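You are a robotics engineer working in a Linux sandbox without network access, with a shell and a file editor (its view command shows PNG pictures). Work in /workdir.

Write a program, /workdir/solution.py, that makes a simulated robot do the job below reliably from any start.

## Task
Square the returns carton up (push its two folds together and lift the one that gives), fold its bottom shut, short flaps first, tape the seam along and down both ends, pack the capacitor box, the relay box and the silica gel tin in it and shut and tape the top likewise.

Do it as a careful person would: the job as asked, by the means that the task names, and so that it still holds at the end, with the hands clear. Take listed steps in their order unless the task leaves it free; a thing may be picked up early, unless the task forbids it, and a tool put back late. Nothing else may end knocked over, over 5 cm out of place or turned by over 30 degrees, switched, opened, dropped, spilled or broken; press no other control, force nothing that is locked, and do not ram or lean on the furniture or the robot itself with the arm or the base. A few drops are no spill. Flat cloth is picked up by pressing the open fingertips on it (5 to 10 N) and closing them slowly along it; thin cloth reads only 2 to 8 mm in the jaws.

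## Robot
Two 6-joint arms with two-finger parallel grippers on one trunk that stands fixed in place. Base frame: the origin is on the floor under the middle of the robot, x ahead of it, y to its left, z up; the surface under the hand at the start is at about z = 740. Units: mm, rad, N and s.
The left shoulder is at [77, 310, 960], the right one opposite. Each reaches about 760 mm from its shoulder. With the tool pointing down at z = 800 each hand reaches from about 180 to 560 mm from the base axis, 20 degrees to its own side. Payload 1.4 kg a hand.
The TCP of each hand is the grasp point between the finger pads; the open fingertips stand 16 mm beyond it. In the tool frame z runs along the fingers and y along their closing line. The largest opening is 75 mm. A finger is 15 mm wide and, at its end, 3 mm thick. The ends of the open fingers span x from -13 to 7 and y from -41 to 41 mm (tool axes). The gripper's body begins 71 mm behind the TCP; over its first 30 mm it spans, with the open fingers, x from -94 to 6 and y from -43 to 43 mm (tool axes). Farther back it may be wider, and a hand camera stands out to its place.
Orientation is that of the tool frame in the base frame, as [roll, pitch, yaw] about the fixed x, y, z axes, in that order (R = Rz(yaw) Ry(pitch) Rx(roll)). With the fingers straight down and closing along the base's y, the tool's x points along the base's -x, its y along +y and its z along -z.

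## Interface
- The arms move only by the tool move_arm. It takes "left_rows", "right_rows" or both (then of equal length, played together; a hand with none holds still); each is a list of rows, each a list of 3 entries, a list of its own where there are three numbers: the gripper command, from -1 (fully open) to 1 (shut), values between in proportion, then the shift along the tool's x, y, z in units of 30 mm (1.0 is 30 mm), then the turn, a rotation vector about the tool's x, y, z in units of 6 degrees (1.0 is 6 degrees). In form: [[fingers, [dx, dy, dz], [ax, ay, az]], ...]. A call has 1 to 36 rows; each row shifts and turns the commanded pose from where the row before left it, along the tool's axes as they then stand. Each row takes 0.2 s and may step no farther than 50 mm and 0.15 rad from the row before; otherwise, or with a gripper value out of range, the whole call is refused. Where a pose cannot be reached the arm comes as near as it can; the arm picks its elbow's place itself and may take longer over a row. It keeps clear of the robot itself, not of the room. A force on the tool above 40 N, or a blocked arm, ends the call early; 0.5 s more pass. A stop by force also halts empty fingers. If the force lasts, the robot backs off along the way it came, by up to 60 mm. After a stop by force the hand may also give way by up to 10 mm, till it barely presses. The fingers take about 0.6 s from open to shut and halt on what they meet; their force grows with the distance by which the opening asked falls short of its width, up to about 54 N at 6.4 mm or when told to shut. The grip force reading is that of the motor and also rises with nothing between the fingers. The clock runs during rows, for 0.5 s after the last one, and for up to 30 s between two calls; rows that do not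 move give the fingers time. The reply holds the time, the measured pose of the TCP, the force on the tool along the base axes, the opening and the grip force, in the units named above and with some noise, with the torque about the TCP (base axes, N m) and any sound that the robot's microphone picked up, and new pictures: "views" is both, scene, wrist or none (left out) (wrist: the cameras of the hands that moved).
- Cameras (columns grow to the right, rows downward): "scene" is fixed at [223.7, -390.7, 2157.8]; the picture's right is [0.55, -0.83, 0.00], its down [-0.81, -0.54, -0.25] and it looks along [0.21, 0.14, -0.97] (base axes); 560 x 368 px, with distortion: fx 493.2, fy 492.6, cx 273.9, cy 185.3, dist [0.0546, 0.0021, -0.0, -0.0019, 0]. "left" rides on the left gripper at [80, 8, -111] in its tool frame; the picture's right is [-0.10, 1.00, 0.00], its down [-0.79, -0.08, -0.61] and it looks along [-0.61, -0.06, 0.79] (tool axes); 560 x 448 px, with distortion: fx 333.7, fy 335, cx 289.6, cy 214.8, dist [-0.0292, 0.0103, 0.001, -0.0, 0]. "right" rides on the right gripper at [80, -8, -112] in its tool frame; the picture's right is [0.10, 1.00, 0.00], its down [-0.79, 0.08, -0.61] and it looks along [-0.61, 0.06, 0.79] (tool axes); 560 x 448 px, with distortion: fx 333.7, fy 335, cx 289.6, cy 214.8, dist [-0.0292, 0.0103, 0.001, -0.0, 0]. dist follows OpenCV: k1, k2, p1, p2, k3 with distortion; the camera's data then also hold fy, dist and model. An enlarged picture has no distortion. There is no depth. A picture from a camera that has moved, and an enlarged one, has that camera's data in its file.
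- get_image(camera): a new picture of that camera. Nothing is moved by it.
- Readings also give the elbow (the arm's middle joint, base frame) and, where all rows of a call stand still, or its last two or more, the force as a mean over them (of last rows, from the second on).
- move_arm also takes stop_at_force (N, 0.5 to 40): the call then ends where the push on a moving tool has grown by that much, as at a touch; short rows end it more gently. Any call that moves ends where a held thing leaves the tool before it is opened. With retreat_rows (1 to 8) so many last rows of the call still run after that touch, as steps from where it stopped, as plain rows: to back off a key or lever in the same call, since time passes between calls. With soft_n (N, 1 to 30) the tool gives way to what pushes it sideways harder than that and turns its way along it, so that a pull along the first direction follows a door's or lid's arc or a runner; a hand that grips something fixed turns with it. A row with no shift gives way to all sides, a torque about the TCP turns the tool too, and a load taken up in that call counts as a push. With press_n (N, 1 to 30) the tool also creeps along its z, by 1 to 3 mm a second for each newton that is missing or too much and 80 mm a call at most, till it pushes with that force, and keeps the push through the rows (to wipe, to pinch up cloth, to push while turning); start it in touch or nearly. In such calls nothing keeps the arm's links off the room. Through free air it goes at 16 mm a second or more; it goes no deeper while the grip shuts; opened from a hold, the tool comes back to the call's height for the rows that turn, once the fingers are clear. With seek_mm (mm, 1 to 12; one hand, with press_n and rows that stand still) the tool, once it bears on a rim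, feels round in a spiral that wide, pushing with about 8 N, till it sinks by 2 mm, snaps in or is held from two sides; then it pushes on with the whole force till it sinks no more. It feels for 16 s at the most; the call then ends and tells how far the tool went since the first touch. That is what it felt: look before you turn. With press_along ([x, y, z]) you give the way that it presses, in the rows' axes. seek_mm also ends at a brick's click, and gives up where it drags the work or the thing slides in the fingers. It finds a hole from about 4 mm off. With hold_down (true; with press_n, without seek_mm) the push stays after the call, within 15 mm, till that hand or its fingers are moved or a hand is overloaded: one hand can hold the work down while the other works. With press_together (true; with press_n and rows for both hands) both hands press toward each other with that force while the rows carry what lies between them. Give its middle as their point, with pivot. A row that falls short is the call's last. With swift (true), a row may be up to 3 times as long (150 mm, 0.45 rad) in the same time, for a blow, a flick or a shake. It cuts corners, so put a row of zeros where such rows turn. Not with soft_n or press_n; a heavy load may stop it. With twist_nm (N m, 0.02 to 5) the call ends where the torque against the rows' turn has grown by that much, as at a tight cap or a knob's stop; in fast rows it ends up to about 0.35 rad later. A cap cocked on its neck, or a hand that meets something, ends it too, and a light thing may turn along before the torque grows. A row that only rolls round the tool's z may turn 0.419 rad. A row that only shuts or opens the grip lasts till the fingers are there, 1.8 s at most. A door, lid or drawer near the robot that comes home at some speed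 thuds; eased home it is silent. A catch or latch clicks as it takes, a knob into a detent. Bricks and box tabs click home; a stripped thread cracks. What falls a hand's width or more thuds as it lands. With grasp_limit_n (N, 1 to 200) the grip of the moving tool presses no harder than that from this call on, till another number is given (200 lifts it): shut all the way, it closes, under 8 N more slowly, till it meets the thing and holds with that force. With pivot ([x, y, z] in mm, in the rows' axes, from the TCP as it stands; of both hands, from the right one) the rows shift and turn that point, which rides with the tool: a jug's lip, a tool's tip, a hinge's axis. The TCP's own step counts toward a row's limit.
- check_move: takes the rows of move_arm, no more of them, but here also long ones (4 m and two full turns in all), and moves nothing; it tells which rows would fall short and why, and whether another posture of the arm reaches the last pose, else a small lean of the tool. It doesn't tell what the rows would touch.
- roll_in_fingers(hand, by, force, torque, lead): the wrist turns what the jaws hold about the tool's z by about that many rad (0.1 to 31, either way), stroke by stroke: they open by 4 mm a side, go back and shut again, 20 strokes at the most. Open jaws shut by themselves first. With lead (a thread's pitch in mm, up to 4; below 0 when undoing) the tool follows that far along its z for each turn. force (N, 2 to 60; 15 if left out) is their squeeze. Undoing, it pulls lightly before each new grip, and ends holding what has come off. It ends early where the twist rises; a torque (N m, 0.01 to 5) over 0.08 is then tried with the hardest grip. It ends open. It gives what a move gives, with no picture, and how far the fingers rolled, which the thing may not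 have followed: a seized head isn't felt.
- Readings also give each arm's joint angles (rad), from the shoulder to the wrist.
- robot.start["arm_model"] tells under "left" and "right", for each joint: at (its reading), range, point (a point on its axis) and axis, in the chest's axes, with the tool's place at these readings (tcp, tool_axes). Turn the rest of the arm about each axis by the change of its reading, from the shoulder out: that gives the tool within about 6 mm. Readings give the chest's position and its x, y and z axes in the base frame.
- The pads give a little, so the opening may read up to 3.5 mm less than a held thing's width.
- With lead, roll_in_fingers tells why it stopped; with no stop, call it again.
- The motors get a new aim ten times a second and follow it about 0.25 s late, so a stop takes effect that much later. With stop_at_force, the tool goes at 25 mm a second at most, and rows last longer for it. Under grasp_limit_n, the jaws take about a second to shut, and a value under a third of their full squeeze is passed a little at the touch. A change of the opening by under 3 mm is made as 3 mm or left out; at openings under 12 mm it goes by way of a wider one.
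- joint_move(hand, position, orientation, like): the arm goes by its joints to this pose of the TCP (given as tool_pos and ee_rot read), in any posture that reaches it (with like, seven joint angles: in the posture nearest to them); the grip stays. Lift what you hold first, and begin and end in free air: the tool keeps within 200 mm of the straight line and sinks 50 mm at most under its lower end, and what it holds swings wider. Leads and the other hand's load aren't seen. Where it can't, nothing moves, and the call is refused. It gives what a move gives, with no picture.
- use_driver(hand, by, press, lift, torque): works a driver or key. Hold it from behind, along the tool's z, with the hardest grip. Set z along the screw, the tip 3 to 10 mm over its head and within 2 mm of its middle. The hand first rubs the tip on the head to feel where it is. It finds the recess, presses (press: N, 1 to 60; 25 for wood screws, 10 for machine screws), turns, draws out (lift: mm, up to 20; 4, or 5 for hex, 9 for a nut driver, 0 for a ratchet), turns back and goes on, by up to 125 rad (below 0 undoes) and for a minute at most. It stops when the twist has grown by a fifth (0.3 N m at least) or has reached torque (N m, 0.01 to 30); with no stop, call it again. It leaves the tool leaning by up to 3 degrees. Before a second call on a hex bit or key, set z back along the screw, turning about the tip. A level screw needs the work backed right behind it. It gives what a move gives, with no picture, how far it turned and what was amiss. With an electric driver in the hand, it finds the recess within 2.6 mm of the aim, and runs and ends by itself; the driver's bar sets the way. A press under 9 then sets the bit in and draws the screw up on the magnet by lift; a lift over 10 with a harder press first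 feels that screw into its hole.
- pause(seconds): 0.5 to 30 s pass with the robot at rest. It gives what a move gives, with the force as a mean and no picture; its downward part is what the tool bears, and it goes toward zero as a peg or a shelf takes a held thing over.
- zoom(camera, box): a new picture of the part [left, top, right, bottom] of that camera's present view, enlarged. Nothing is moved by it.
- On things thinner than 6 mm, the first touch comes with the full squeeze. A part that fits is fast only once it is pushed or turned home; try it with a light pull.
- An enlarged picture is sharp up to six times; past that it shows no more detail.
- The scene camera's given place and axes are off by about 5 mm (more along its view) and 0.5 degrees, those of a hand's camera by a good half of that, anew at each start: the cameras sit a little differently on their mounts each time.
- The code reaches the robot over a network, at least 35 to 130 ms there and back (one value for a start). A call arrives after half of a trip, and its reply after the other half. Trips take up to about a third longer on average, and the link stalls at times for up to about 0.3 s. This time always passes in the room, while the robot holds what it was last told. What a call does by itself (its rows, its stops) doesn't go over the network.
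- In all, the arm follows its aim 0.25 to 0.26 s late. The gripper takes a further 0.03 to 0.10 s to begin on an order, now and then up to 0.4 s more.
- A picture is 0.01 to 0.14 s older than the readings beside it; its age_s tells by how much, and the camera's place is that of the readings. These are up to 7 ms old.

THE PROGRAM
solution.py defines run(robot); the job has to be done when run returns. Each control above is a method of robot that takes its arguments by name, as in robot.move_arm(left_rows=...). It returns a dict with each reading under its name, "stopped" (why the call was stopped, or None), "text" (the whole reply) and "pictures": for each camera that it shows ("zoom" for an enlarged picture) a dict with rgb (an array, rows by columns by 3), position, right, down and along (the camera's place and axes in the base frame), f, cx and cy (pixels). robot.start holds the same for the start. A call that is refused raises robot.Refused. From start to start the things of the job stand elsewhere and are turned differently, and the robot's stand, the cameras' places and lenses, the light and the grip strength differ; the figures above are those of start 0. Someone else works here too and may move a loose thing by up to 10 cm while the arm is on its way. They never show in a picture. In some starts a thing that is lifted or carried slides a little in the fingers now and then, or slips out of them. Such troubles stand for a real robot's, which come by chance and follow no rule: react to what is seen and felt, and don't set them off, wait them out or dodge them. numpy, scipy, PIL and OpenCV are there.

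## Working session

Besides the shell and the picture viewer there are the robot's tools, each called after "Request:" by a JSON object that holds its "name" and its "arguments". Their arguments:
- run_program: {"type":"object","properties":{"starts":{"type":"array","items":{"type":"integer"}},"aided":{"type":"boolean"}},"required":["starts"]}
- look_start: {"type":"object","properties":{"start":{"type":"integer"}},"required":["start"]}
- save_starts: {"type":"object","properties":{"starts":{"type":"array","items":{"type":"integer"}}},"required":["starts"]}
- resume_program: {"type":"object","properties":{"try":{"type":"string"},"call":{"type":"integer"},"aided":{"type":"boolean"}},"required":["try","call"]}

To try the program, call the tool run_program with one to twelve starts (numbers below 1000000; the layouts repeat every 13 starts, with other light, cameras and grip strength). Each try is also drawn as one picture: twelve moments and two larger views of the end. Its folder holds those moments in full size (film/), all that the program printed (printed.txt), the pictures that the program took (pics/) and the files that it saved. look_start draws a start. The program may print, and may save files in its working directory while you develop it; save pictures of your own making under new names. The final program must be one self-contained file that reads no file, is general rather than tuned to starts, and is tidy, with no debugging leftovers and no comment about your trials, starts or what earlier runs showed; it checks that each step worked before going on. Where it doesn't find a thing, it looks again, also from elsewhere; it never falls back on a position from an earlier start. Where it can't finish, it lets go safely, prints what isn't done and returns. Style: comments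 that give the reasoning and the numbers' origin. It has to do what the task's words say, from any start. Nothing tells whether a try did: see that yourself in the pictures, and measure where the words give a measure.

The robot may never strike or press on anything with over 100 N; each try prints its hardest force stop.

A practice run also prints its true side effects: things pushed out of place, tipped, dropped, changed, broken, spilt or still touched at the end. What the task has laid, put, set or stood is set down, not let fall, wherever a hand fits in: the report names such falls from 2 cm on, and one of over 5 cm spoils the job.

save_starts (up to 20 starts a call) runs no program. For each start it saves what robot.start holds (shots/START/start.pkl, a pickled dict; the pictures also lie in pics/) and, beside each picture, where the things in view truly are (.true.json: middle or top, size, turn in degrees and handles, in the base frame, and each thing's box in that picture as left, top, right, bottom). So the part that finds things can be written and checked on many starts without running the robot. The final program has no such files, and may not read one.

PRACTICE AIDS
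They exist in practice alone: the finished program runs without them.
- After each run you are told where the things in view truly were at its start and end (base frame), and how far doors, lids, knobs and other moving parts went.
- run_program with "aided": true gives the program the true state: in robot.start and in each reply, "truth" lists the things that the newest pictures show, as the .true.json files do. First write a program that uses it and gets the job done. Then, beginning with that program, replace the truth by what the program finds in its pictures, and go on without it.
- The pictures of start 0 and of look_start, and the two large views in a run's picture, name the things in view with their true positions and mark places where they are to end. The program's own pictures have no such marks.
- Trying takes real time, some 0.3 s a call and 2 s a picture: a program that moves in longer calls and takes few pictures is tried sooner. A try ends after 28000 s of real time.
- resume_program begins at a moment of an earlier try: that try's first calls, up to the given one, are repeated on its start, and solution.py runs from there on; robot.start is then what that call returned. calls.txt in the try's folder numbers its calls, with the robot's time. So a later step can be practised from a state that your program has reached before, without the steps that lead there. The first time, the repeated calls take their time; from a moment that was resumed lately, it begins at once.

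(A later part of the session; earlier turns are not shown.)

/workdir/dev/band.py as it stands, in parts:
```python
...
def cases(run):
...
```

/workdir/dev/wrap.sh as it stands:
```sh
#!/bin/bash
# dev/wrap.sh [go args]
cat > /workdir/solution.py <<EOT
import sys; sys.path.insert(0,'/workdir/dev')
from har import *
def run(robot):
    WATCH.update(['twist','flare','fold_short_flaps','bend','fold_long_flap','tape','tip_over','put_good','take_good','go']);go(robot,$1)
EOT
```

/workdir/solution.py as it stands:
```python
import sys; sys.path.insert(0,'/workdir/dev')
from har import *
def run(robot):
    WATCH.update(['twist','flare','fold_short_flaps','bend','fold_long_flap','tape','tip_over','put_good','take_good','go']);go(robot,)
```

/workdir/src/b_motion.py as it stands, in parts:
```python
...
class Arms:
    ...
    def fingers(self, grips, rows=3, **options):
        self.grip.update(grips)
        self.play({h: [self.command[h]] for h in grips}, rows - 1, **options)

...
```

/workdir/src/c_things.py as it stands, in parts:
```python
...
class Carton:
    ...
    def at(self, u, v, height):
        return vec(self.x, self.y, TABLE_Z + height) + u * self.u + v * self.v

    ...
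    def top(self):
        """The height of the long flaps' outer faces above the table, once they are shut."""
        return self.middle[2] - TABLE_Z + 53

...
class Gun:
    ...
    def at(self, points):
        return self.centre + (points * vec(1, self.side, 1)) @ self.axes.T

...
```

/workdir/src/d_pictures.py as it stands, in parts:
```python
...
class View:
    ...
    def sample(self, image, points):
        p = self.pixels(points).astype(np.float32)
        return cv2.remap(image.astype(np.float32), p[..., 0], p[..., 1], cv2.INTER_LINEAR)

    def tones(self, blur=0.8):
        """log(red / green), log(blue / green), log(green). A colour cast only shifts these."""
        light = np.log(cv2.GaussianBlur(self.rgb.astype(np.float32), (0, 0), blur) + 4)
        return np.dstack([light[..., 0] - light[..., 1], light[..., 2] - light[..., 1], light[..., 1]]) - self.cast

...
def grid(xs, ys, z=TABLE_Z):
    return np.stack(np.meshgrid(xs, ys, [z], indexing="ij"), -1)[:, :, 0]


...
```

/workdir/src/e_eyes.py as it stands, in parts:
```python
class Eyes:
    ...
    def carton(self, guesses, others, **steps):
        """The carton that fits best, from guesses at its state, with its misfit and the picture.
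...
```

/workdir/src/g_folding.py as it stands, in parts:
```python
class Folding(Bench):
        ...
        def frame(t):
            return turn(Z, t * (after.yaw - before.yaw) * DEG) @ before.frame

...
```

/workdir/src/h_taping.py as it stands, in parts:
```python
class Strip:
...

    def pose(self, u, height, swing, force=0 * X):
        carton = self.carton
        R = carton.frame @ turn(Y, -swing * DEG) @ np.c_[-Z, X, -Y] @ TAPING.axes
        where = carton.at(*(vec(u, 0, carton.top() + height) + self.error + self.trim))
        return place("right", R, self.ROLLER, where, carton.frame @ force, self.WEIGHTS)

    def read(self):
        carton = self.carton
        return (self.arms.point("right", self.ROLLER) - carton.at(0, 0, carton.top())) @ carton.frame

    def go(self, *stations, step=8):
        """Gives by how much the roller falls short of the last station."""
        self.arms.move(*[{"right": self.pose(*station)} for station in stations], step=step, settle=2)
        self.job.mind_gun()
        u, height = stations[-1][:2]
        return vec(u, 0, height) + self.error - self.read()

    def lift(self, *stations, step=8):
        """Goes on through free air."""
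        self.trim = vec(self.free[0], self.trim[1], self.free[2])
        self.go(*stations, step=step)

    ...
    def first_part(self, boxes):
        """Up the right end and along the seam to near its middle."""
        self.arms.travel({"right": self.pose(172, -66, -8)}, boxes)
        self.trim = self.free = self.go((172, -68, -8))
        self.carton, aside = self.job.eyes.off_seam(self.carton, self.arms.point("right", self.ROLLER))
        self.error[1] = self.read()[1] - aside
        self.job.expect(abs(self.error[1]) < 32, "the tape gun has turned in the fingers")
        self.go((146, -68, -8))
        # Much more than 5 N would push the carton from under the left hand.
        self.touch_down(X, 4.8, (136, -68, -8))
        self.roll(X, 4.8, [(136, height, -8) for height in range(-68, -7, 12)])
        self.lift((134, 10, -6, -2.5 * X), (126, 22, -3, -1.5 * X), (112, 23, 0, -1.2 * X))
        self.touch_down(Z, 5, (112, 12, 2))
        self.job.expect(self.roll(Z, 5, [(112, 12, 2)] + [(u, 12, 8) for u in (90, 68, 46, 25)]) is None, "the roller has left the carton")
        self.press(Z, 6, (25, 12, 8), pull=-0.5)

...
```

View /tmp/a.png

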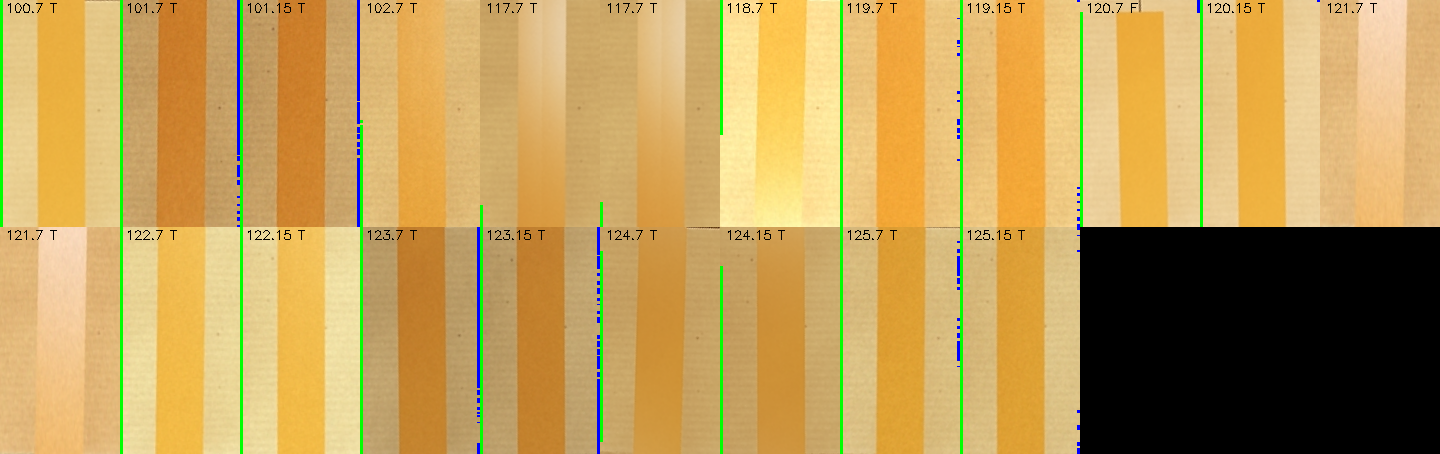

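```bash
cd /workdir; export OMP_NUM_THREADS=1; cat > /tmp/e.py <<'EOF'
import sys; sys.path.insert(0,'dev'); from sub import *
sub('h_taping.py','''    def pose(self, u, height, swing, force=0 * X):
''','''    def aim(self, u, height, swing):
        """Where the roller should be read to be. Pressed on the top, the gun yields sideways by 4 mm in the fingers."""
        return vec(u, np.interp(swing, (-8, 15), (0, 4.5)), height) + self.error

    def pose(self, u, height, swing, force=0 * X):
''')
sub('h_taping.py','carton.at(*(vec(u, 0, carton.top() + height) + self.error + self.trim))','carton.at(*(self.aim(u, height, swing) + self.trim + carton.top() * Z))')
sub('h_taping.py','''        u, height = stations[-1][:2]
        return vec(u, 0, height) + self.error - self.read()''','''        return self.aim(*stations[-1][:3]) - self.read()''')
sub('h_taping.py','''        self.lift((134, 10, -6, -2.5 * X)''','''        self.trim[1] += 6  # the joints' friction now holds the roller back the other way
        self.lift((134, 10, -6, -2.5 * X)''')
sub('h_taping.py','''self.trim = self.free = self.go((172, -68, -8))''','''self.trim = self.free = self.go((172, -68, -8))''')
EOF
python3 /tmp/e.py; cat src/c_things.py src/i_packing.py
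```

```text
# ----------------------------------------------------------------------------- the things
NEAR, RIGHT, FAR, LEFT = range(4)  # the carton's sides, as seen from the robot at a yaw of 0
OPEN, SHUT = (0, 0, 0, 0), (90, 90, 90, 90)
CIRCLE = turn(Z, np.arange(32) * np.pi / 16) @ X


def frame_of(y, z):
    return np.c_[np.cross(y, z), y, z]


def corners(centre, half, R):
    return centre + (np.array(list(itertools.product((-1, 1), repeat=3))) * half) @ R.T


class Carton:
    """The carton, resting on the table with the middle of its walls over (x, y). Its creases
    are 240 and 170 mm apart, its walls 100 mm high, its flaps 85 mm long, its board 4 mm thick.
    At a yaw of 0 its long walls run from left to right (u). pitch: 0 lying with the end to be
    worked on toward the robot, 90 with that end up. skew: the angle between its walls, 2 when
    flat. flaps, under: how far the flaps of that end and of the other one are folded in."""

    def __init__(self, x, y, yaw, pitch=90.0, skew=90.0, flaps=OPEN, under=OPEN):
        skew = min(max(skew, 2), 178)
        self.state = dict(x=x, y=y, yaw=yaw, pitch=pitch, skew=skew, flaps=flaps, under=under)
        self.__dict__.update(self.state)
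        self.u = turn(Z, yaw * DEG) @ -Y
        self.v = np.cross(Z, self.u)
        self.frame = np.c_[self.u, self.v, Z]
        self.axes = turn(self.u, -pitch * DEG) @ np.c_[self.u, Z, -self.v]
        long, short = 120 * self.u, 85 * self.axes @ vec(np.cos(skew * DEG), np.sin(skew * DEG), 0)
        self.creases = np.array([-long - short, long - short, long + short, short - long])
        self.middle = vec(x, y, 0)
        self.middle[2] = TABLE_Z - self.outline()[..., 2].min()

    def but(self, **changes):
        return Carton(**{**self.state, **changes})

    def moved(self, **by):
        return self.but(**{name: self.state[name] + change for name, change in by.items()})

    def off(self, other):
        """How far it is from another pose, with a degree of yaw counted as 4 mm."""
        return np.linalg.norm([self.x - other.x, self.y - other.y, 4 * wrap(self.yaw - other.yaw)])

    def way_to(self, goal, count):
        by = {name: goal.state[name] - self.state[name] for name in ("x", "y", "yaw", "skew")}
        return [self.moved(**{name: t * change for name, change in by.items()}) for t in np.linspace(0, 1, count)]

    def at(self, u, v, height):
        return vec(self.x, self.y, TABLE_Z + height) + u * self.u + v * self.v

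    def flap(self, side, angle=None, end=1):
        """The middle of a flap's hinge, half of that hinge as a vector, the direction from the
        hinge to the flap's free edge, and the normal in which the flap moves as it folds in."""
        a, b = self.creases[side], self.creases[(side + 1) % 4]
        angle = ((self.flaps if end > 0 else self.under)[side] if angle is None else angle) * DEG
        up, inward = end * self.axes[:, 2], np.cross(self.axes[:, 2], unit(b - a))
        # The short flaps hinge one thickness lower, so as to lie under the long ones.
        hinge = self.middle + (a + b) / 2 + (47 if side % 2 else 51) * up - 2 * inward
        return (hinge, (b - a) / 2, np.cos(angle) * up + np.sin(angle) * inward,
                np.cos(angle) * inward - np.sin(angle) * up)

    def flap_box(self, side, end=1):
        hinge, half, out, normal = self.flap(side, end=end)
        return box(hinge + 42.5 * out, (2 * np.linalg.norm(half), 4, 85), frame_of(normal, out))

    def boxes(self, without=None):
        """Walls and flaps as boxes; `without` leaves out that side's flap of the working end."""
        boxes = [self.flap_box(side, end) for side in range(4) for end in (1, -1) if (side, end) != (without, 1)]
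        for side in range(4):
            hinge, half, up, inward = self.flap(side, 0)
            boxes.append(box(hinge - up * ((hinge - self.middle) @ up), (2 * np.linalg.norm(half) + 8, 4, 100), frame_of(inward, up)))
        return boxes

    def outline(self):
        return np.array([corners(*b) for b in self.boxes()])

    def well(self):
        """All that is not inside the open carton, up to the height of its flaps."""
        height = self.top() + 83
        return [box(self.at(218 * u, 183 * v, height / 2), (600 - 400 * abs(u), 600 - 400 * abs(v), height), self.frame)
                for u, v in ((1, 0), (-1, 0), (0, 1), (0, -1))]

    def rim(self):
        """Points all over its walls and flaps, some 30 mm apart."""
        flaps = [self.flap(side, end=end) for side in range(4) for end in (1, -1)]
        along = np.linspace(-1, 1, 8)[:, None]
        return np.vstack([hinge + along * half + reach * out for hinge, half, out, _ in flaps for reach in (-25, 0, 30, 60, 85)])

    def top(self):
        """The height of the long flaps' outer faces above the table, once they are shut."""
        return self.middle[2] - TABLE_Z + 53

    def pinch(self, side, along, slant, flip, askew=0.0, back=0.0):
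        """The pose of jaws that hold a flap 64 mm from its hinge and `along` from its middle.
        The fingers point at the hinge, turned by `slant` within the flap's plane and by `askew`
        out of it. `back` draws them off the flap: over its free edge, or over its side if they lie along it."""
        hinge, half, out, _ = self.flap(side)
        aim, normal = self.flap(side, self.flaps[side] + askew)[2:]
        sideways = unit(half) * np.sin(slant * DEG)
        z = sideways - aim * np.cos(slant * DEG)
        away = out - 0.6 * sideways if abs(slant) < 70 else -z
        return hinge + 64 * out + along * unit(half) + back * away, frame_of(flip * normal, z)

    def bent(self, side, angle):
        return self.but(flaps=tuple(angle if i == side else a for i, a in enumerate(self.flaps)))


class Good:
    """One of the things to be packed, by the middle of its top face and its yaw."""
    SIZES = {"capacitor box": vec(110, 54, 42), "relay box": vec(100, 48, 36), "silica gel tin": vec(52, 52, 47)}

    def __init__(self, name, top, yaw):
        self.name, self.top, self.yaw, self.size = name, top, yaw, self.SIZES[name]
        self.round = self.size[0] == self.size[1]

    def moved(self, x=0.0, y=0.0, yaw=0.0):
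        return Good(self.name, self.top + vec(x, y, 0), self.yaw + yaw)

    def boxes(self):
        return [box(self.top - Z * self.size[2] / 2, self.size, turn(Z, self.yaw * DEG))]

    def pose(self, hold, up=0.0):
        """The hand's pose for a hold (heading, lean, side), with the fingertips 24 mm below the top."""
        heading, lean, side = hold
        return self.top + (up - 8) * Z, down(self.yaw + heading, lean, side)

    def balls(self, hold):
        """The good in the tool's frame, once it is held."""
        middles = np.outer((-1, 0, 1), X) * (self.size[0] - self.size[1]) / 2 + (8 - self.size[2] / 2) * Z
        return np.c_[middles @ down(0, hold[1]), [30] * 3]

    def rim(self):
        """Points round the top face, from its middle, and their outward normals, side by side."""
        if self.round:
            return 25.6 * CIRCLE, CIRCLE
        axes, along = turn(Z, self.yaw * DEG), np.linspace(-0.85, 0.85, 8)[:, None]
        sides = [(X, Y), (Y, -X), (-X, -Y), (-Y, X)]
        points = np.vstack([(normal + along * way) * self.size / 2 for normal, way in sides])
        return points @ axes.T, np.repeat([normal for normal, _ in sides], 8, 0) @ axes.T

    def edges(self, eye):
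        """Points on those edges that an eye sees, from the middle of the top face, and the ways that they run."""
        (rim, normals), height = self.rim(), self.size[2] * Z
        facing = ((eye - self.top - rim) * normals).sum(1) > 15
        # Upright edges lie where one side is in sight and the next is not, and at the corner between two such sides.
        turns = np.flatnonzero((facing | np.roll(facing, 1)) & (np.arange(32) % 8 == 0) if not self.round else facing != np.roll(facing, 1))
        posts = rim[turns] if self.round else (normals[turns] + normals[turns - 1]) @ turn(Z, self.yaw * DEG) * self.size / 2 @ turn(Z, -self.yaw * DEG)
        upright = (posts[:, None] - np.linspace(0.15, 0.85, 6)[:, None] * height).reshape(-1, 3)
        ways = np.cross(Z, normals)
        return np.vstack([rim, rim[facing] - height, upright]), np.vstack([ways, ways[facing], np.tile(Z, (len(upright), 1))])


class Gun:
    """The tape gun. In its own frame x runs from the handle to the head and z is up as it lies on its
    side plate; the sizes were measured in the pictures. Plate up (side = -1), it is its mirror image."""
    HUB, HANDLE, ROLLER = vec(33, 11, 27), vec(-90, -17, 0), vec(139, -49, 0)
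    BALLS = vec([-138, -17, 0, 20], [-100, -17, 0, 20], [105, -30, 0, 28], [139, -49, 0, 26],
                *[[33 + 30 * x, 11 + 30 * y, 0, 29] for x, y, _ in CIRCLE[::4]])

    def __init__(self, x, y, yaw, side=1, up=0.0):
        self.x, self.y, self.yaw, self.side = x, y, yaw, side
        self.centre, self.axes = vec(x, y, TABLE_Z + 29 + up), turn(Z, yaw * DEG)

    def at(self, points):
        return self.centre + (points * vec(1, self.side, 1)) @ self.axes.T

    def moved(self, x=0.0, y=0.0, yaw=0.0, up=0.0):
        return Gun(self.x + x, self.y + y, self.yaw + yaw, self.side, up)

    def near(self, other, mm, degrees):
        return self.side == other.side and np.linalg.norm(other.centre - self.centre) < mm and abs(wrap(other.yaw - self.yaw)) < degrees

    def way_to(self, goal):
        return [self.moved(t * (goal.x - self.x), t * (goal.y - self.y), t * wrap(goal.yaw - self.yaw)) for t in np.linspace(0, 1, 7)]

    def boxes(self):
        parts = ((33, 11, 0), (108, 108, 58)), ((120, -35, 0), (65, 55, 58)), (self.HANDLE, (130, 21, 29))
        return [box(self.at(middle), size, self.axes) for middle, size in parts]

    def outline(self):
        """Its red parts: the hub of the roll, most of which the plate may cover, and the handle."""
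        hub = self.HUB + 36 * CIRCLE
        return [self.at(hub if self.side > 0 else hub[hub[:, 1] > 24]), corners(*self.boxes()[2])]

    def pose(self, grasp, up=0.0):
        return self.at(grasp.at) + up * Z, self.axes @ grasp.axes


class Grasp:
    """The hand on the gun's handle, in the gun's frame. The fingers are tilted toward the head,
    and to the side; facing is 1 with the hand's camera toward the head, and -1 the other way round."""

    def __init__(self, tilt, facing, side=0.0, along=-62):
        self.at = vec(along, -17, -2)
        self.axes = turn(X, -side * DEG) @ frame_of(-facing * Y, turn(Y, -tilt * DEG) @ -Z)

    def in_tool(self, points):
        return (points - self.at) @ self.axes

    def balls(self):
        return np.c_[self.in_tool(Gun.BALLS[:, :3]), Gun.BALLS[:, 3]]


class Packing(Bench):
    """Packs the goods. The right hand reaches into the carton; the left one passes it what lies too far."""
    # Places (u, v) on the carton's floor that the hand can reach between the upright flaps.
    SLOTS = {"capacitor box": (-42, -29), "relay box": (-42, 40), "silica gel tin": (58, -12)}
    LEANS = (0, 10, 20, 30, 40)

    def hold_rooms(self, hand, goods, holds, boxes):
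        """The room for each hold (columns) on each of some goods (rows), on it and above it."""
        p, R = stack(good.pose(hold) for good in goods for hold in holds)
        rooms = [self.arms.room(hand, p + by, R, boxes, -1) for by in (0 * Z, 50 * Z, R @ vec(20, 0, -75))]
        return np.min(rooms, 0).reshape(len(goods), len(holds))

    def best_hold(self, hand, good, lean, boxes):
        """The best hold with this lean, and its worth: the room, less a share for being askew.
        Jaws that are up to 24 degrees off a box's sides still pull it straight as they shut."""
        headings = range(0, 360, 15) if good.round else [way + off for way in (0, 180) for off in (0, -12, 12, -24, 24)]
        holds = list(itertools.product(headings, [lean], (0, -10, 10, -20, 20)))
        askew = [0.35 * abs(side) + 0.3 * abs(wrap(heading, 180)) * (not good.round) for heading, _, side in holds]
        worth = np.minimum(self.hold_rooms(hand, [good], holds, boxes)[0], 15) - askew
        return worth.max(), holds[worth.argmax()]

    def slot(self, name):
        """The places that a good passes on its way down into the carton, where it ends in its slot."""
        carton, (u, v), height = self.carton, self.SLOTS[name], Good.SIZES[name][2]
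        return [Good(name, carton.at(u, share * v, 8 + height + up), carton.yaw + 90)
                for up, share in ((215, 0), (170, 0), (125, 0), (80, 0), (60, 1), (0, 1))]

    def find_good(self, name):
        """Looks for a good with the scene camera, and where that fails, with the left hand's."""
        self.goods[name] = None
        self.eyes.make_way(grid(np.arange(260, 740, 40), np.arange(-80, 400, 40)), self.boxes())
        self.goods[name] = self.spot_good(self.eyes.view(), name)
        for x, y in ((480, 120), (630, 120), (630, 280), (480, 280), (330, 200), (340, 40), (560, -10)):
            if self.goods[name]:
                return
            spot = vec(x, y, TABLE_Z + 6 + Good.SIZES[name][2])
            good, score = match_rim(self.eyes.peer("left", spot, Z, self.boxes(), 210), Good(name, spot, 0), 110, 2.0, 88)
            self.goods[name] = good if score > 0.55 else None
        self.expect(self.goods[name], "the %s is not to be found" % name)

    def take_good(self, hand, name, hold):
        arms, guess = self.arms, self.goods[name]
        p, R = guess.pose(hold)
        arms.travel({hand: (p + R @ vec(20, 0, -75), R)}, self.boxes(), {hand: -1})
        seen, score = match_solid(self.eyes.from_hand(hand), guess)
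        # Glare may hide a good from the hand. After a failure, the scene camera has only just found it.
        self.expect(score > 0.45 or self.trial, "the %s is not where it was" % name)
        x, y, _ = (seen.top - guess.top) * (score > 0.33)
        good = self.goods[name] = guess.moved(x, y)
        self.expect(arms.move({hand: good.pose(hold, 38)}, step=12), "the %s is out of reach" % name)
        arms.make_up(hand)
        # The lower fingertip feels for what the good stands on; both then shut some 12 mm above that.
        tilt = 41 * abs(np.sin(hold[2] * DEG))
        level = good.top[2] - good.size[2] + tilt
        self.expect(arms.land(hand, level + 6, 75) < level + 24 or MOCK, "a finger came down on the %s" % name)
        arms.move({hand: arms.shifted(hand, (5 + max(12 - tilt, 0)) * Z)}, step=5)
        arms.fingers({hand: 1}, 7, grasp_limit_n=12)  # no harder than is good for a light box
        self.held[hand], arms.load[hand] = (good, hold), good.balls(hold)
        arms.move({hand: arms.shifted(hand, 55 * Z)}, step=8)
        self.mind_good(hand)

    def mind_good(self, hand):
        good = self.held[hand][0]
        self.expect(MOCK or abs(self.arms.width(hand) + 1 - good.size[1]) < 5, "the %s is not in the hand" % good.name)

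    def put_good(self, hand, good, hold, away):
        """Lowers a good until it stands, and lets go. `away` is where the hand goes from there."""
        arms = self.arms
        self.mind_good(hand)
        arms.move({hand: good.pose(hold, 25)}, step=10)
        arms.land(hand, good.top[2] - 18, 55)
        self.expect(MOCK or arms.pose(hand)[0][2] - good.pose(hold)[0][2] < 22, "the %s came down on something" % good.name)
        self.mind_good(hand)
        arms.fingers({hand: 1 - (good.size[1] + 10) / 37.5})
        del self.held[hand]
        arms.load[hand] = NOTHING
        arms.move({hand: arms.shifted(hand, 30 * Z)}, *[{hand: pose} for pose in away], step=15)

    def pass_on(self, name, lean, boxes):
        """The left hand sets a good where the right one can take it with this lean."""
        good = self.goods[name]
        places = [Good(name, vec(x, y, TABLE_Z + 4 + good.size[2]), yaw) for x in range(300, 511, 30) for y in range(-70, 171, 30)
                  for yaw in ([0] if good.round else range(0, 180, 30)) if x > self.table.near + 35]
        gaps = np.array([box_gaps((place.top + place.rim()[0] - 20 * Z, 0), boxes).min() for place in places])
        places = [place for place, gap in zip(places, gaps) if gap > max(min(gaps.max() - 5, 27), 10)] or [good]
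        headings = range(0, 360, 45 if good.round else 180)
        taking = self.hold_rooms("right", places, [(heading, lean, 0) for heading in headings], boxes).max(1)
        # On the bare mat a good stands straighter than on the edge of the board.
        bare = np.array([self.table.gap(place.top + place.rim()[0]).min() > 0 for place in places])
        plans = []
        for own in (*self.LEANS, -15):
            worth, hold = self.best_hold("left", good, own, boxes)
            # A good that comes down tilted by 12 degrees turns flat in the jaws.
            holds = [(heading, own - tilt, 0) for tilt in (0, 12) for heading in headings]
            putting = self.hold_rooms("left", places, holds, boxes).clip(max=18) - [0.4 * (own - lean) for _, lean, _ in holds]
            scores = np.minimum(np.minimum(putting.max(1), taking), 18) + 4 * bare
            best = scores.argmax()
            plans.append((min(worth + 6, scores[best]) + 0.2 * worth - 0.03 * abs(own), hold, places[best], holds[putting[best].argmax()]))
        worth, hold, place, put = max(plans, key=lambda plan: plan[0])
        print("   grip", round(worth), hold, place.top, place.yaw, put)
        if worth < 8 and not self.stands_at(self.carton, FOLD_SPOTS[-3:]):
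            self.bring(FOLD_SPOTS[-3:])
            raise Trouble("there was no room to pass the %s on" % name)
        self.take_good("left", name, hold)
        self.arms.travel({"left": place.pose(put, 55)}, self.boxes(), step=25)
        self.put_good("left", place, put, [place.pose(put, 70)])
        self.goods[name] = place

    def pack(self, name):
        arms = self.arms
        self.look()
        self.bring(FOLD_SPOTS)
        if self.trial or not self.goods[name]:
            self.find_good(name)
        way = self.slot(name)
        holds = list(itertools.product((0, 180), range(10, 36, 5), (0, -6, 6, -12, 12)))
        rooms = arms.room("right", *stack(good.pose(hold) for good in way for hold in holds), self.carton.well(), -0.6).reshape(len(way), -1)
        # Brushing a flap from the inside does no harm, but coming down on its edge does.
        worth = np.minimum(rooms[:4].min(0), 20) + np.minimum(rooms[4:].min(0), 6) - np.abs(holds) @ vec(0, 0.05, 0.3)
        hold = holds[worth.argmax()]
        print("   grip", hold, rooms[:, worth.argmax()])
        good, self.goods[name] = self.goods[name], None
        boxes, self.goods[name] = self.boxes(), good
        if self.best_hold("right", good, hold[1], boxes)[0] < 8:
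            self.pass_on(name, hold[1], boxes)
        taking = self.best_hold("right", self.goods[name], hold[1], boxes)[1]
        self.eyes.make_way(np.vstack([self.goods[name].top + 240 * CIRCLE, self.carton.rim()]), self.boxes(), ["left"])
        self.take_good("right", name, taking)
        arms.travel({"right": way[0].pose(hold)}, self.boxes(), step=25)
        self.mind_good("right")
        self.expect(self.still_there(), "the carton has been moved")
        self.expect(arms.move(*[{"right": good.pose(hold)} for good in way[1:4]], step=10, stop_at_force=12) or MOCK, "the hand met a flap's edge")
        arms.move({"right": way[4].pose(hold)}, step=6)
        self.put_good("right", way[5], hold, [good.pose(hold) for good in way[4::-1]])
        del self.goods[name]
```

```bash
cd /workdir; export OMP_NUM_THREADS=1; cat dev/mocks.sh; cat dev/ov.sh dev/v.sh dev/tp.sh; cat dev/dbg.py | head -60; nproc
```

```text
#!/bin/bash
# mocks.sh RUN STEP starts... : dry runs from checkpoints
export OMP_NUM_THREADS=1; r=$1; k=$2; shift 2
for s in "$@"; do ( M=$s CK=/workdir/runs/${r}_start$s/ck_$k.pkl python3 /workdir/dev/mock.py ${LAST:-6} > /tmp/mock_$s.log 2>&1 ) & done; wait
for s in "$@"; do echo "--- $s"; grep -E "${G:-Trying|GAVE|FAILED|DONE}" /tmp/mock$s/out.txt | uniq | cut -c1-200 | sed 's/np.float64//g'; grep -E "${W:-reach|Error}" /tmp/mock_$s.log | head -8 | cut -c1-130; done
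#!/bin/bash
for d in runs/$1_start*; do echo "--- ${d#runs/} L$(( ${d##*start} % 13 ))"; grep -E '^==|Trying|FAILED|GAVE|DONE' $d/out.txt | awk '/^==/{s=$2;next} {print s": "$0}' | sed 's/Trying to [^:]*: //' | uniq -c | cut -c5-120; done
#!/bin/bash
# v.sh RUN_startS FROMSTEP TOSTEP [exclude]: compact log
awk -v a=$2 -v b=$3 '/^== /{s=$2} s>=a&&s<=b' /workdir/runs/$1/out.txt | grep -vE "fit v|back_off|slide:|^ck |^resumed${4:+|$4}" | sed -E 's/np.float64//g; s/ +/ /g; s/\[ /[/g; s/\.( |\])/\1/g; s/array//g' | cut -c1-150
#!/bin/bash
# tp.sh RUN_start: taping log
grep -E "^== (7|15) |   @ |Trying|taped|heard: (snap|thud)|stopped" runs/$1/out.txt | awk '/^== /{on=1} on' | sed -E 's/^ +@ //; s/true-read/tr/; s/roller//; s/ r[0-9]$//' | cut -c1-150
# development harness: loads the parts of the program and adds logging
import sys,glob,pickle,os
for _f in sorted(glob.glob('/workdir/src/*.py')):
    exec(compile(open(_f).read(),_f,'exec'),globals())
np.set_printoptions(precision=1,suppress=True,linewidth=170)
from lib import project,ray as _ray,onz
_play=Arms.play
WORLD=[]
def _logged(s,paths,settle=1,**k):
    for h,v in paths.items():
        q,m=inverse(h,np.array([a for a,b in v]),np.array([b for a,b in v]))
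        if m.min()<.02:print('WARN reach',h,round(m.min(),2),q[m.argmin()]/DEG)
        d=box_gaps(s.balls(h,q),FIXED+WORLD);d[:,[0,1,2,3,10,11,12,13]]=99
        if d.min()<0 and 'stop_at_force' not in k:print('WARN hits',h,round(d.min()),'ball',np.unravel_index(d.argmin(),d.shape)[1],'row',np.unravel_index(d.argmin(),d.shape)[0],'of',len(v))
    n=max(len(v) for v in paths.values())
    B=[s.balls(h,np.array([inverse(h,*paths[h][min(i,len(paths[h])-1)])[0] if h in paths else s.joints(h) for i in range(n)])) for h in HANDS]
    if ball_gap(*B).min()<3:print('WARN arms',round(ball_gap(*B).min()))
    ok=_play(s,paths,settle,**k)
    ex=[l for l in s.reading['text'].split('\n') if l and not l.startswith(('clock','left_','right_','chest')) and 'allow a turn' not in l and 'as was asked' not in l and not re.fullmatch(r'stops so far: \d+.{0,25}',l)]
    if ex:print('   |',*[e[:170] for e in ex])
    pickle.dump((dict(s.command),dict(s.grip),{k:v for k,v in s.reading.items() if k not in('pictures','truth')}),open('log.pkl','ab'))
    return ok
Arms.play=_logged
def quiet(): sys.stdout=open('out.txt','w',buffering=1)
def resumed(robot,run):
    a=Arms(robot);f=open(glob.glob(f'/workdir/runs/{run:03d}_*' if isinstance(run,int) else f'/workdir/runs/{run}')[0]+'/log.pkl','rb')
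    try:
        while True:
            x=pickle.load(f);c,r=x[0],x[-1];g=x[1] if len(x)==3 else {h:1 for h in HANDS}
            if r['clock']<=robot.start['clock']+.3:a.command,a.grip=c,g
    except EOFError:pass
    return a
def one(a,tag,hs=HANDS):
    o=f"{tag} t={a.reading['clock']:.0f}"
    for h in hs:
        o+=f" | {h[0]} {np.round(a.point(h)).astype(int)} e={np.round(a.pose(h)[0]-a.command[h][0]).astype(int)} F={np.round(a.force(h)).astype(int)}"
        if .5<a.width(h)<74:o+=f" w={a.width(h)}"
    print(o)
def truth(a):
    t=a.robot.check_move(right_rows=[[a.grip['right'],[0,0,0],[0,0,0]]]).get('truth') or []
    return {x['name'].replace('returns carton','').strip() or 'carton':x for x in t}
def state(a,tag='',gun=False):
    t=truth(a);o=[]
    for n,x in sorted(t.items()):
        if 'now' in x:
            if abs(x['now'])>=2 and n!='back wall' and not(n=='right wall' and 'left wall' in t):o.append(''.join(w[0] for w in n.replace('back','k').split()).upper()+f"={x['now']:.0f}")
        elif n=='carton' or gun and 'gun' in n:o.append(f"{n[-3:]}={np.array(x['centre']).astype(int)} y{x['yaw']:.0f} t{x['tilt']}")
        elif 'tape' in n and 'gun' not in n:o.append(str(x))
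    print('   S',tag,*o);return t
_n=[0]
def save(a,p,name):
    _n[0]+=1;f=f'v{_n[0]:02d}_{name}';cv2.imwrite(f+'.png',p['rgb'][:,:,::-1]);pickle.dump((p,{k:v for k,v in a.reading.items() if k!='pictures'}),open(f+'.pkl','wb'))
def look(a,pt,size=400,name='s'):
    if not hasattr(a,'sc'):a.sc=a.robot.start['pictures'].get('scene') or a.robot.get_image(camera='scene')['pictures']['scene']
    c=a.sc;u=project(c,pt);w=size*c['f']/((pt-c['position'])@c['along'])/2;hh,ww=c['rgb'].shape[:2];w2=min(w*ww/hh,ww/2);w=min(w,hh/2)
    x=np.clip(u[0],w2,ww-w2);y=np.clip(u[1],w,hh-w)
    save(a,a.robot.zoom(camera='scene',box=[int(x-w2),int(y-w),int(x+w2),int(y+w)])['pictures']['zoom'],name)
def wrist(a,h,name='w'): save(a,a.robot.get_image(camera=h)['pictures'][h],name)
def sleeve(O,M,th=90,bot=(0,0,0,0),top=(0,0,0,0)):
    import geo
1
```

```bash
cd /workdir; export OMP_NUM_THREADS=1; time LAST=8 G="Trying|GAVE|FAILED|DONE|END|Error" dev/mocks.sh 101 7 101 119; cat > /tmp/b.py <<'EOF'
import sys; sys.path.insert(0,'/workdir/dev')
from ev import *
import band
for tag,v,c,true in band.cases('101'):
    middle=c.at(172,0,c.top()-68)
    places = middle + grid(np.arange(0.0, 14), np.arange(-85.0, 86), 0) @ c.frame.T
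    red = np.clip(v.sample(v.tones()[..., 0], places).mean(0) / 0.12, -1, 1)
    match = np.correlate(red, np.r_[-np.ones(20), np.ones(40)] / 60, "valid")
    print(tag,true,match.argmax()-38,match.max().round(2),end=' | ')
EOF
python3 /tmp/b.py
```

```text
--- 101
DONE
END t=1164
--- 119
DONE
END t=1187
100.7 -1.0 2 0.99 | 101.7 -1.0 -4 1.0 | 101.15 0.0 -1 1.0 | 102.7 1.0 -1 1.0 | 117.7 6.0 7 1.0 | 118.7 14.0 15 0.98 | 119.7 7.0 5 1.0 | 119.15 4.0 6 1.0 | 120.7 -2.0 -3 0.99 | 120.15 2.0 -1 1.0 | 121.7 8.0 -38 0.33 | 122.7 1.0 2 0.98 | 122.15 0.0 0 0.98 | 123.7 23.0 21 0.99 | 123.15 7.0 9 1.0 | 124.7 1.0 6 0.95 | 124.15 8.0 12 0.97 | 125.7 9.0 5 0.99 | 125.15 11.0 7 0.99 | 
real	1m6.609s
user	2m2.929s
sys	0m3.528s
```

```bash
cd /workdir; dev/wrap.sh ""
```

```text
(no output)
```

Request:
{"name": "run_program", "arguments": {"starts": [126,128,129,130,131,132,133,134,135,136,137,138], "aided": true}}

```text
start 126: the program ran to its end; ended at 1687 s after 894 calls; force stops 0; side effects: none; picture: runs/102_start126/film.png
truly, at the start (base frame, mm): returns carton middle [453.0, -290.0, 742.0], turned -6.0 degrees; capacitor box middle [602.0, 11.0, 768.0], turned -33.0 degrees; returns carton inside top [448.0, -335.0, 828.0], turned -6.0 degrees; relay box middle [466.0, 74.0, 766.0], turned -95.0 degrees; silica gel tin middle [348.0, 63.0, 771.0], turned 110.0 degrees; returns carton left bottom flap middle [409.0, -376.0, 749.0], turned to 0.0 degrees (shut 90.0, open 0.0); returns carton left wall middle [418.0, -287.0, 749.0], turned to 2.0 degrees (shut 90.0, open 0.0); returns carton front bottom flap middle [444.0, -384.0, 742.0], turned to 0.0 degrees (shut 90.0, open 0.0); returns carton left top flap middle [427.0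, -197.0, 749.0], turned to 0.0 degrees (shut 90.0, open 0.0); returns carton front top flap middle [462.0, -197.0, 742.0], turned to 0.0 degrees (shut 90.0, open 0.0); returns carton back bottom flap middle [613.0, -400.0, 752.0], turned to 0.0 degrees (shut 90.0, open 0.0); returns carton back wall middle [622.0, -307.0, 752.0], turned to 178.0 degrees (shut 90.0, open 0.0); returns carton back top flap middle [631.0, -214.0, 752.0], turned to 0.0 degrees (shut 90.0, open 0.0); red tape gun middle [504.0, -667.0, 769.0], turned 16.0 degrees; returns board middle [464.0, 74.0, 744.0], turned -95.0 degrees
truly, at the end (base frame, mm): returns carton middle [510.0, -123.0, 792.0], turned -50.0 degrees; returns carton left wall middle [366.0, -87.0, 792.0], turned to 88.8 degrees (shut 90.0, open 0.0); returns carton left top flap middle [395.0, -120.0, 839.0], turned to 90.0 degrees (shut 90.0, open 0.0); returns carton left bottom flap middle [395.0, -120.0, 745.0], turned to 89.7 degrees (shut 90.0, open 0.0); returns board middle [464.0, 74.0, 744.0], turned -95.0 degrees; returns carton front top flap middle [477.0, -151.0, 843.0], turned to 90.3 degrees (shut 90.0, open 0.0); red tape gun middle [512.0, -670.0, 769.0], turned 16.0 degrees; returns carton back top flap middle [413.0, -210.0, 843.0], turned to 90.2 degrees (shut 90.0, open 0.0); returns carton back wall middle [380.0, -237.0, 792.0], turned to 91.2 degrees (shut 90.0, open 0.0); returns carton front bottom flap middle [477.0, -151.0, 742.0], turned to 90.0 degrees (shut 90.0, open 0.0); returns carton back bottom flap middle [413.0, -210.0, 742.0], turned to 90.0 degrees (shut 90.0, open 0.0); returns carton right top flap middle [495.0, -241.0, 839.0], turned to 90.0 degrees (shut 90.0, open 0.0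); returns carton right wall middle [523.0, -273.0, 792.0], turned to 88.8 degrees (shut 90.0, open 0.0)
truly, parts that move: returns carton left bottom flap turns from 90 (shut) to 0 (open) degrees: 0 at the start, -19.4 to 119.9 on the way, 89.7 at the end; returns carton left wall turns from 90 (shut) to 0 (open) degrees: 2 at the start, 2 to 131.3 on the way, 88.8 at the end; returns carton front bottom flap turns from 90 (shut) to 0 (open) degrees: 0 at the start, -11 to 90.3 on the way, 90 at the end; returns carton left top flap turns from 90 (shut) to 0 (open) degrees: 0 at the start, 0 to 109.3 on the way, 90 at the end; returns carton front top flap turns from 90 (shut) to 0 (open) degrees: 0 at the start, -25.3 to 90.3 on the way, 90.3 at the end; returns carton back bottom flap turns from 90 (shut) to 0 (open) degrees: 0 at the start, -11.5 to 90.3 on the way, 90 at the end; returns carton back wall turns from 90 (shut) to 0 (open) degrees: 178 at the start, 48.7 to 178 on the way, 91.2 at the end; returns carton back top flap turns from 90 (shut) to 0 (open) degrees: 0 at the start, -5.7 to 90.3 on the way, 90.2 at the end

start 128: the program ran to its end; ended at 1310 s after 683 calls; force stops 0; side effects: none; picture: runs/102_start128/film.png
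truly, at the start (base frame, mm): returns carton middle [520.0, -140.0, 742.0], turned -90.0 degrees; capacitor box middle [646.0, 77.0, 769.0], turned -45.0 degrees; returns carton inside top [475.0, -140.0, 828.0], turned -90.0 degrees; relay box middle [532.0, 140.0, 766.0], turned -90.0 degrees; silica gel tin middle [417.0, 123.0, 771.0], turned 75.0 degrees; returns carton back bottom flap middle [426.0, -310.0, 752.0], turned to 0.0 degrees (shut 90.0, open 0.0); returns carton front bottom flap middle [426.0, -140.0, 742.0], turned to 0.0 degrees (shut 90.0, open 0.0); returns carton left bottom flap middle [430.0, -105.0, 749.0], turned to 0.0 degrees (shut 90.0, open 0.0); returns carton back wall middle [520.0, -310.0, 752.0], turned to 178.0 degrees (shut 90.0, open 0.0); returns carton left wall middle [520.0, -105.0, 749.0], turned to 2.0 degrees (shut 90.0, open 0.0); returns carton back top flap middle [614.0, -310.0, 752.0], turned to 0.0 degrees (shut 90.0, open 0.0); returns carton front top flap middle [614.0, -140.0, 742.0], turned to 0.0 degrees (shut 90.0, open 0.0); returns carton left top flap middle [610.0, -105.0, 749.0], turned to 0.0 degrees (shut 90.0, open 0.0)
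truly, at the end (base frame, mm): returns carton middle [532.0, -122.0, 792.0], turned -53.0 degrees; returns carton left wall middle [389.0, -78.0, 792.0], turned to 89.9 degrees (shut 90.0, open 0.0); returns carton left top flap middle [415.0, -112.0, 839.0], turned to 89.9 degrees (shut 90.0, open 0.0); returns carton left bottom flap middle [415.0, -112.0, 745.0], turned to 89.7 degrees (shut 90.0, open 0.0); returns carton front top flap middle [497.0, -148.0, 843.0], turned to 89.8 degrees (shut 90.0, open 0.0); red tape gun middle [539.0, -583.0, 769.0], turned 0.0 degrees; returns board middle [530.0, 140.0, 744.0], turned -90.0 degrees; returns carton back top flap middle [428.0, -201.0, 843.0], turned to 90.2 degrees (shut 90.0, open 0.0); returns carton back wall middle [394.0, -228.0, 792.0], turned to 90.1 degrees (shut 90.0, open 0.0); returns carton front bottom flap middle [497.0, -148.0, 742.0], turned to 90.0 degrees (shut 90.0, open 0.0); returns carton back bottom flap middle [428.0, -201.0, 742.0], turned to 90.0 degrees (shut 90.0, open 0.0); returns carton right top flap middle [511.0, -237.0, 839.0], turned to 89.9 degrees (shut 90.0, open 0.0); returns carton right wall middle [537.0, -272.0, 792.0], turned to 89.9 degrees (shut 90.0, open 0.0)
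truly, parts that move: returns carton back bottom flap turns from 90 (shut) to 0 (open) degrees: 0 at the start, -9.8 to 90.3 on the way, 90 at the end; returns carton front bottom flap turns from 90 (shut) to 0 (open) degrees: 0 at the start, -9.3 to 90.3 on the way, 90 at the end; returns carton left bottom flap turns from 90 (shut) to 0 (open) degrees: 0 at the start, -18.6 to 124.3 on the way, 89.7 at the end; returns carton back wall turns from 90 (shut) to 0 (open) degrees: 178 at the start, 51.5 to 178 on the way, 90.1 at the end; returns carton left wall turns from 90 (shut) to 0 (open) degrees: 2 at the start, 2 to 128.5 on the way, 89.9 at the end; returns carton back top flap turns from 90 (shut) to 0 (open) degrees: 0 at the start, -4.6 to 90.3 on the way, 90.2 at the end; returns carton front top flap turns from 90 (shut) to 0 (open) degrees: 0 at the start, -16.4 to 90.3 on the way, 89.8 at the end; returns carton left top flap turns from 90 (shut) to 0 (open) degrees: 0 at the start, 0 to 116.7 on the way, 89.9 at the end

start 129: the program ran to its end; ended at 760 s after 414 calls; force stops 0; side effects: none; picture: runs/102_start129/film.png
truly, at the start (base frame, mm): capacitor box middle [714.0, 235.0, 765.0], turned -141.0 degrees; returns carton inside top [435.0, -142.0, 828.0], turned -91.0 degrees; relay box middle [562.0, 145.0, 766.0], turned -66.0 degrees; silica gel tin middle [528.0, 26.0, 768.0], turned 131.0 degrees; returns carton front bottom flap middle [386.0, -141.0, 742.0], turned to 0.0 degrees (shut 90.0, open 0.0); returns carton left bottom flap middle [390.0, -106.0, 749.0], turned to 0.0 degrees (shut 90.0, open 0.0); returns carton back bottom flap middle [384.0, -311.0, 752.0], turned to 0.0 degrees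 (shut 90.0, open 0.0); returns carton left wall middle [480.0, -107.0, 749.0], turned to 2.0 degrees (shut 90.0, open 0.0); returns carton back wall middle [478.0, -312.0, 752.0], turned to 178.0 degrees (shut 90.0, open 0.0); returns carton left top flap middle [570.0, -108.0, 749.0], turned to 0.0 degrees (shut 90.0, open 0.0); returns carton front top flap middle [573.0, -143.0, 742.0], turned to 0.0 degrees (shut 90.0, open 0.0); returns carton back top flap middle [571.0, -313.0, 752.0], turned to 0.0 degrees (shut 90.0, open 0.0)
truly, at the end (base frame, mm): returns carton middle [530.0, -245.0, 792.0], turned -89.0 degrees; capacitor box middle [794.0, 263.0, 761.0], turned -140.0 degrees; returns carton inside top [443.0, -247.0, 748.0], turned -89.0 degrees; relay box middle [562.0, 145.0, 766.0], turned -66.0 degrees; silica gel tin middle [530.0, 34.0, 770.0], turned 141.0 degrees; returns carton right top flap middle [446.0, -370.0, 882.0], turned to 0.1 degrees (shut 90.0, open 0.0); red tape gun middle [446.0, -530.0, 769.0], turned 51.0 degrees; returns carton right wall middle [446.0, -370.0, 792.0], turned to 89.1 degrees (shut 90.0, open 0.0); returns carton back top flap middle [357.0, -251.0, 886.0], turned to 0.9 degrees (shut 90.0, open 0.0); returns carton right bottom flap middle [444.0, -327.0, 746.0], turned to 89.9 degrees (shut 90.0, open 0.0); returns carton front top flap middle [530.0, -245.0, 886.0], turned to 0.2 degrees (shut 90.0, open 0.0); returns carton back wall middle [357.0, -251.0, 792.0], turned to 90.9 degrees (shut 90.0, open 0.0); returns carton back bottom flap middle [400.0, -250.0, 742.0], turned to 90.1 degrees (shut 90.0, open 0.0); returns board middle [560.0, 144.0, 744.0], turned -66.0 degrees; returns carton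 front bottom flap middle [487.0, -246.0, 742.0], turned to 90.1 degrees (shut 90.0, open 0.0); returns carton left top flap middle [441.0, -126.0, 882.0], turned to 0.2 degrees (shut 90.0, open 0.0)
truly, parts that move: returns carton front bottom flap turns from 90 (shut) to 0 (open) degrees: 0 at the start, -8.5 to 90.3 on the way, 90.1 at the end; returns carton left bottom flap turns from 90 (shut) to 0 (open) degrees: 0 at the start, -19.8 to 120.1 on the way, 89.9 at the end; returns carton back bottom flap turns from 90 (shut) to 0 (open) degrees: 0 at the start, -10.5 to 90.3 on the way, 90.1 at the end; returns carton left wall turns from 90 (shut) to 0 (open) degrees: 2 at the start, 2 to 129.7 on the way, 89.1 at the end; returns carton back wall turns from 90 (shut) to 0 (open) degrees: 178 at the start, 50.3 to 178 on the way, 90.9 at the end; returns carton left top flap turns from 90 (shut) to 0 (open) degrees: 0 at the start, 0 to 0.3 on the way, 0.2 at the end; returns carton front top flap turns from 90 (shut) to 0 (open) degrees: 0 at the start, -3.1 to 6.3 on the way, 0.2 at the end; returns carton back top flap turns from 90 (shut) to 0 (open) degrees: 0 at the start, 0 to 4.4 on the way, 0.9 at the end

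start 130: the program ran to its end; ended at 1662 s after 947 calls; force stops 0; side effects: none; picture: runs/102_start130/film.png
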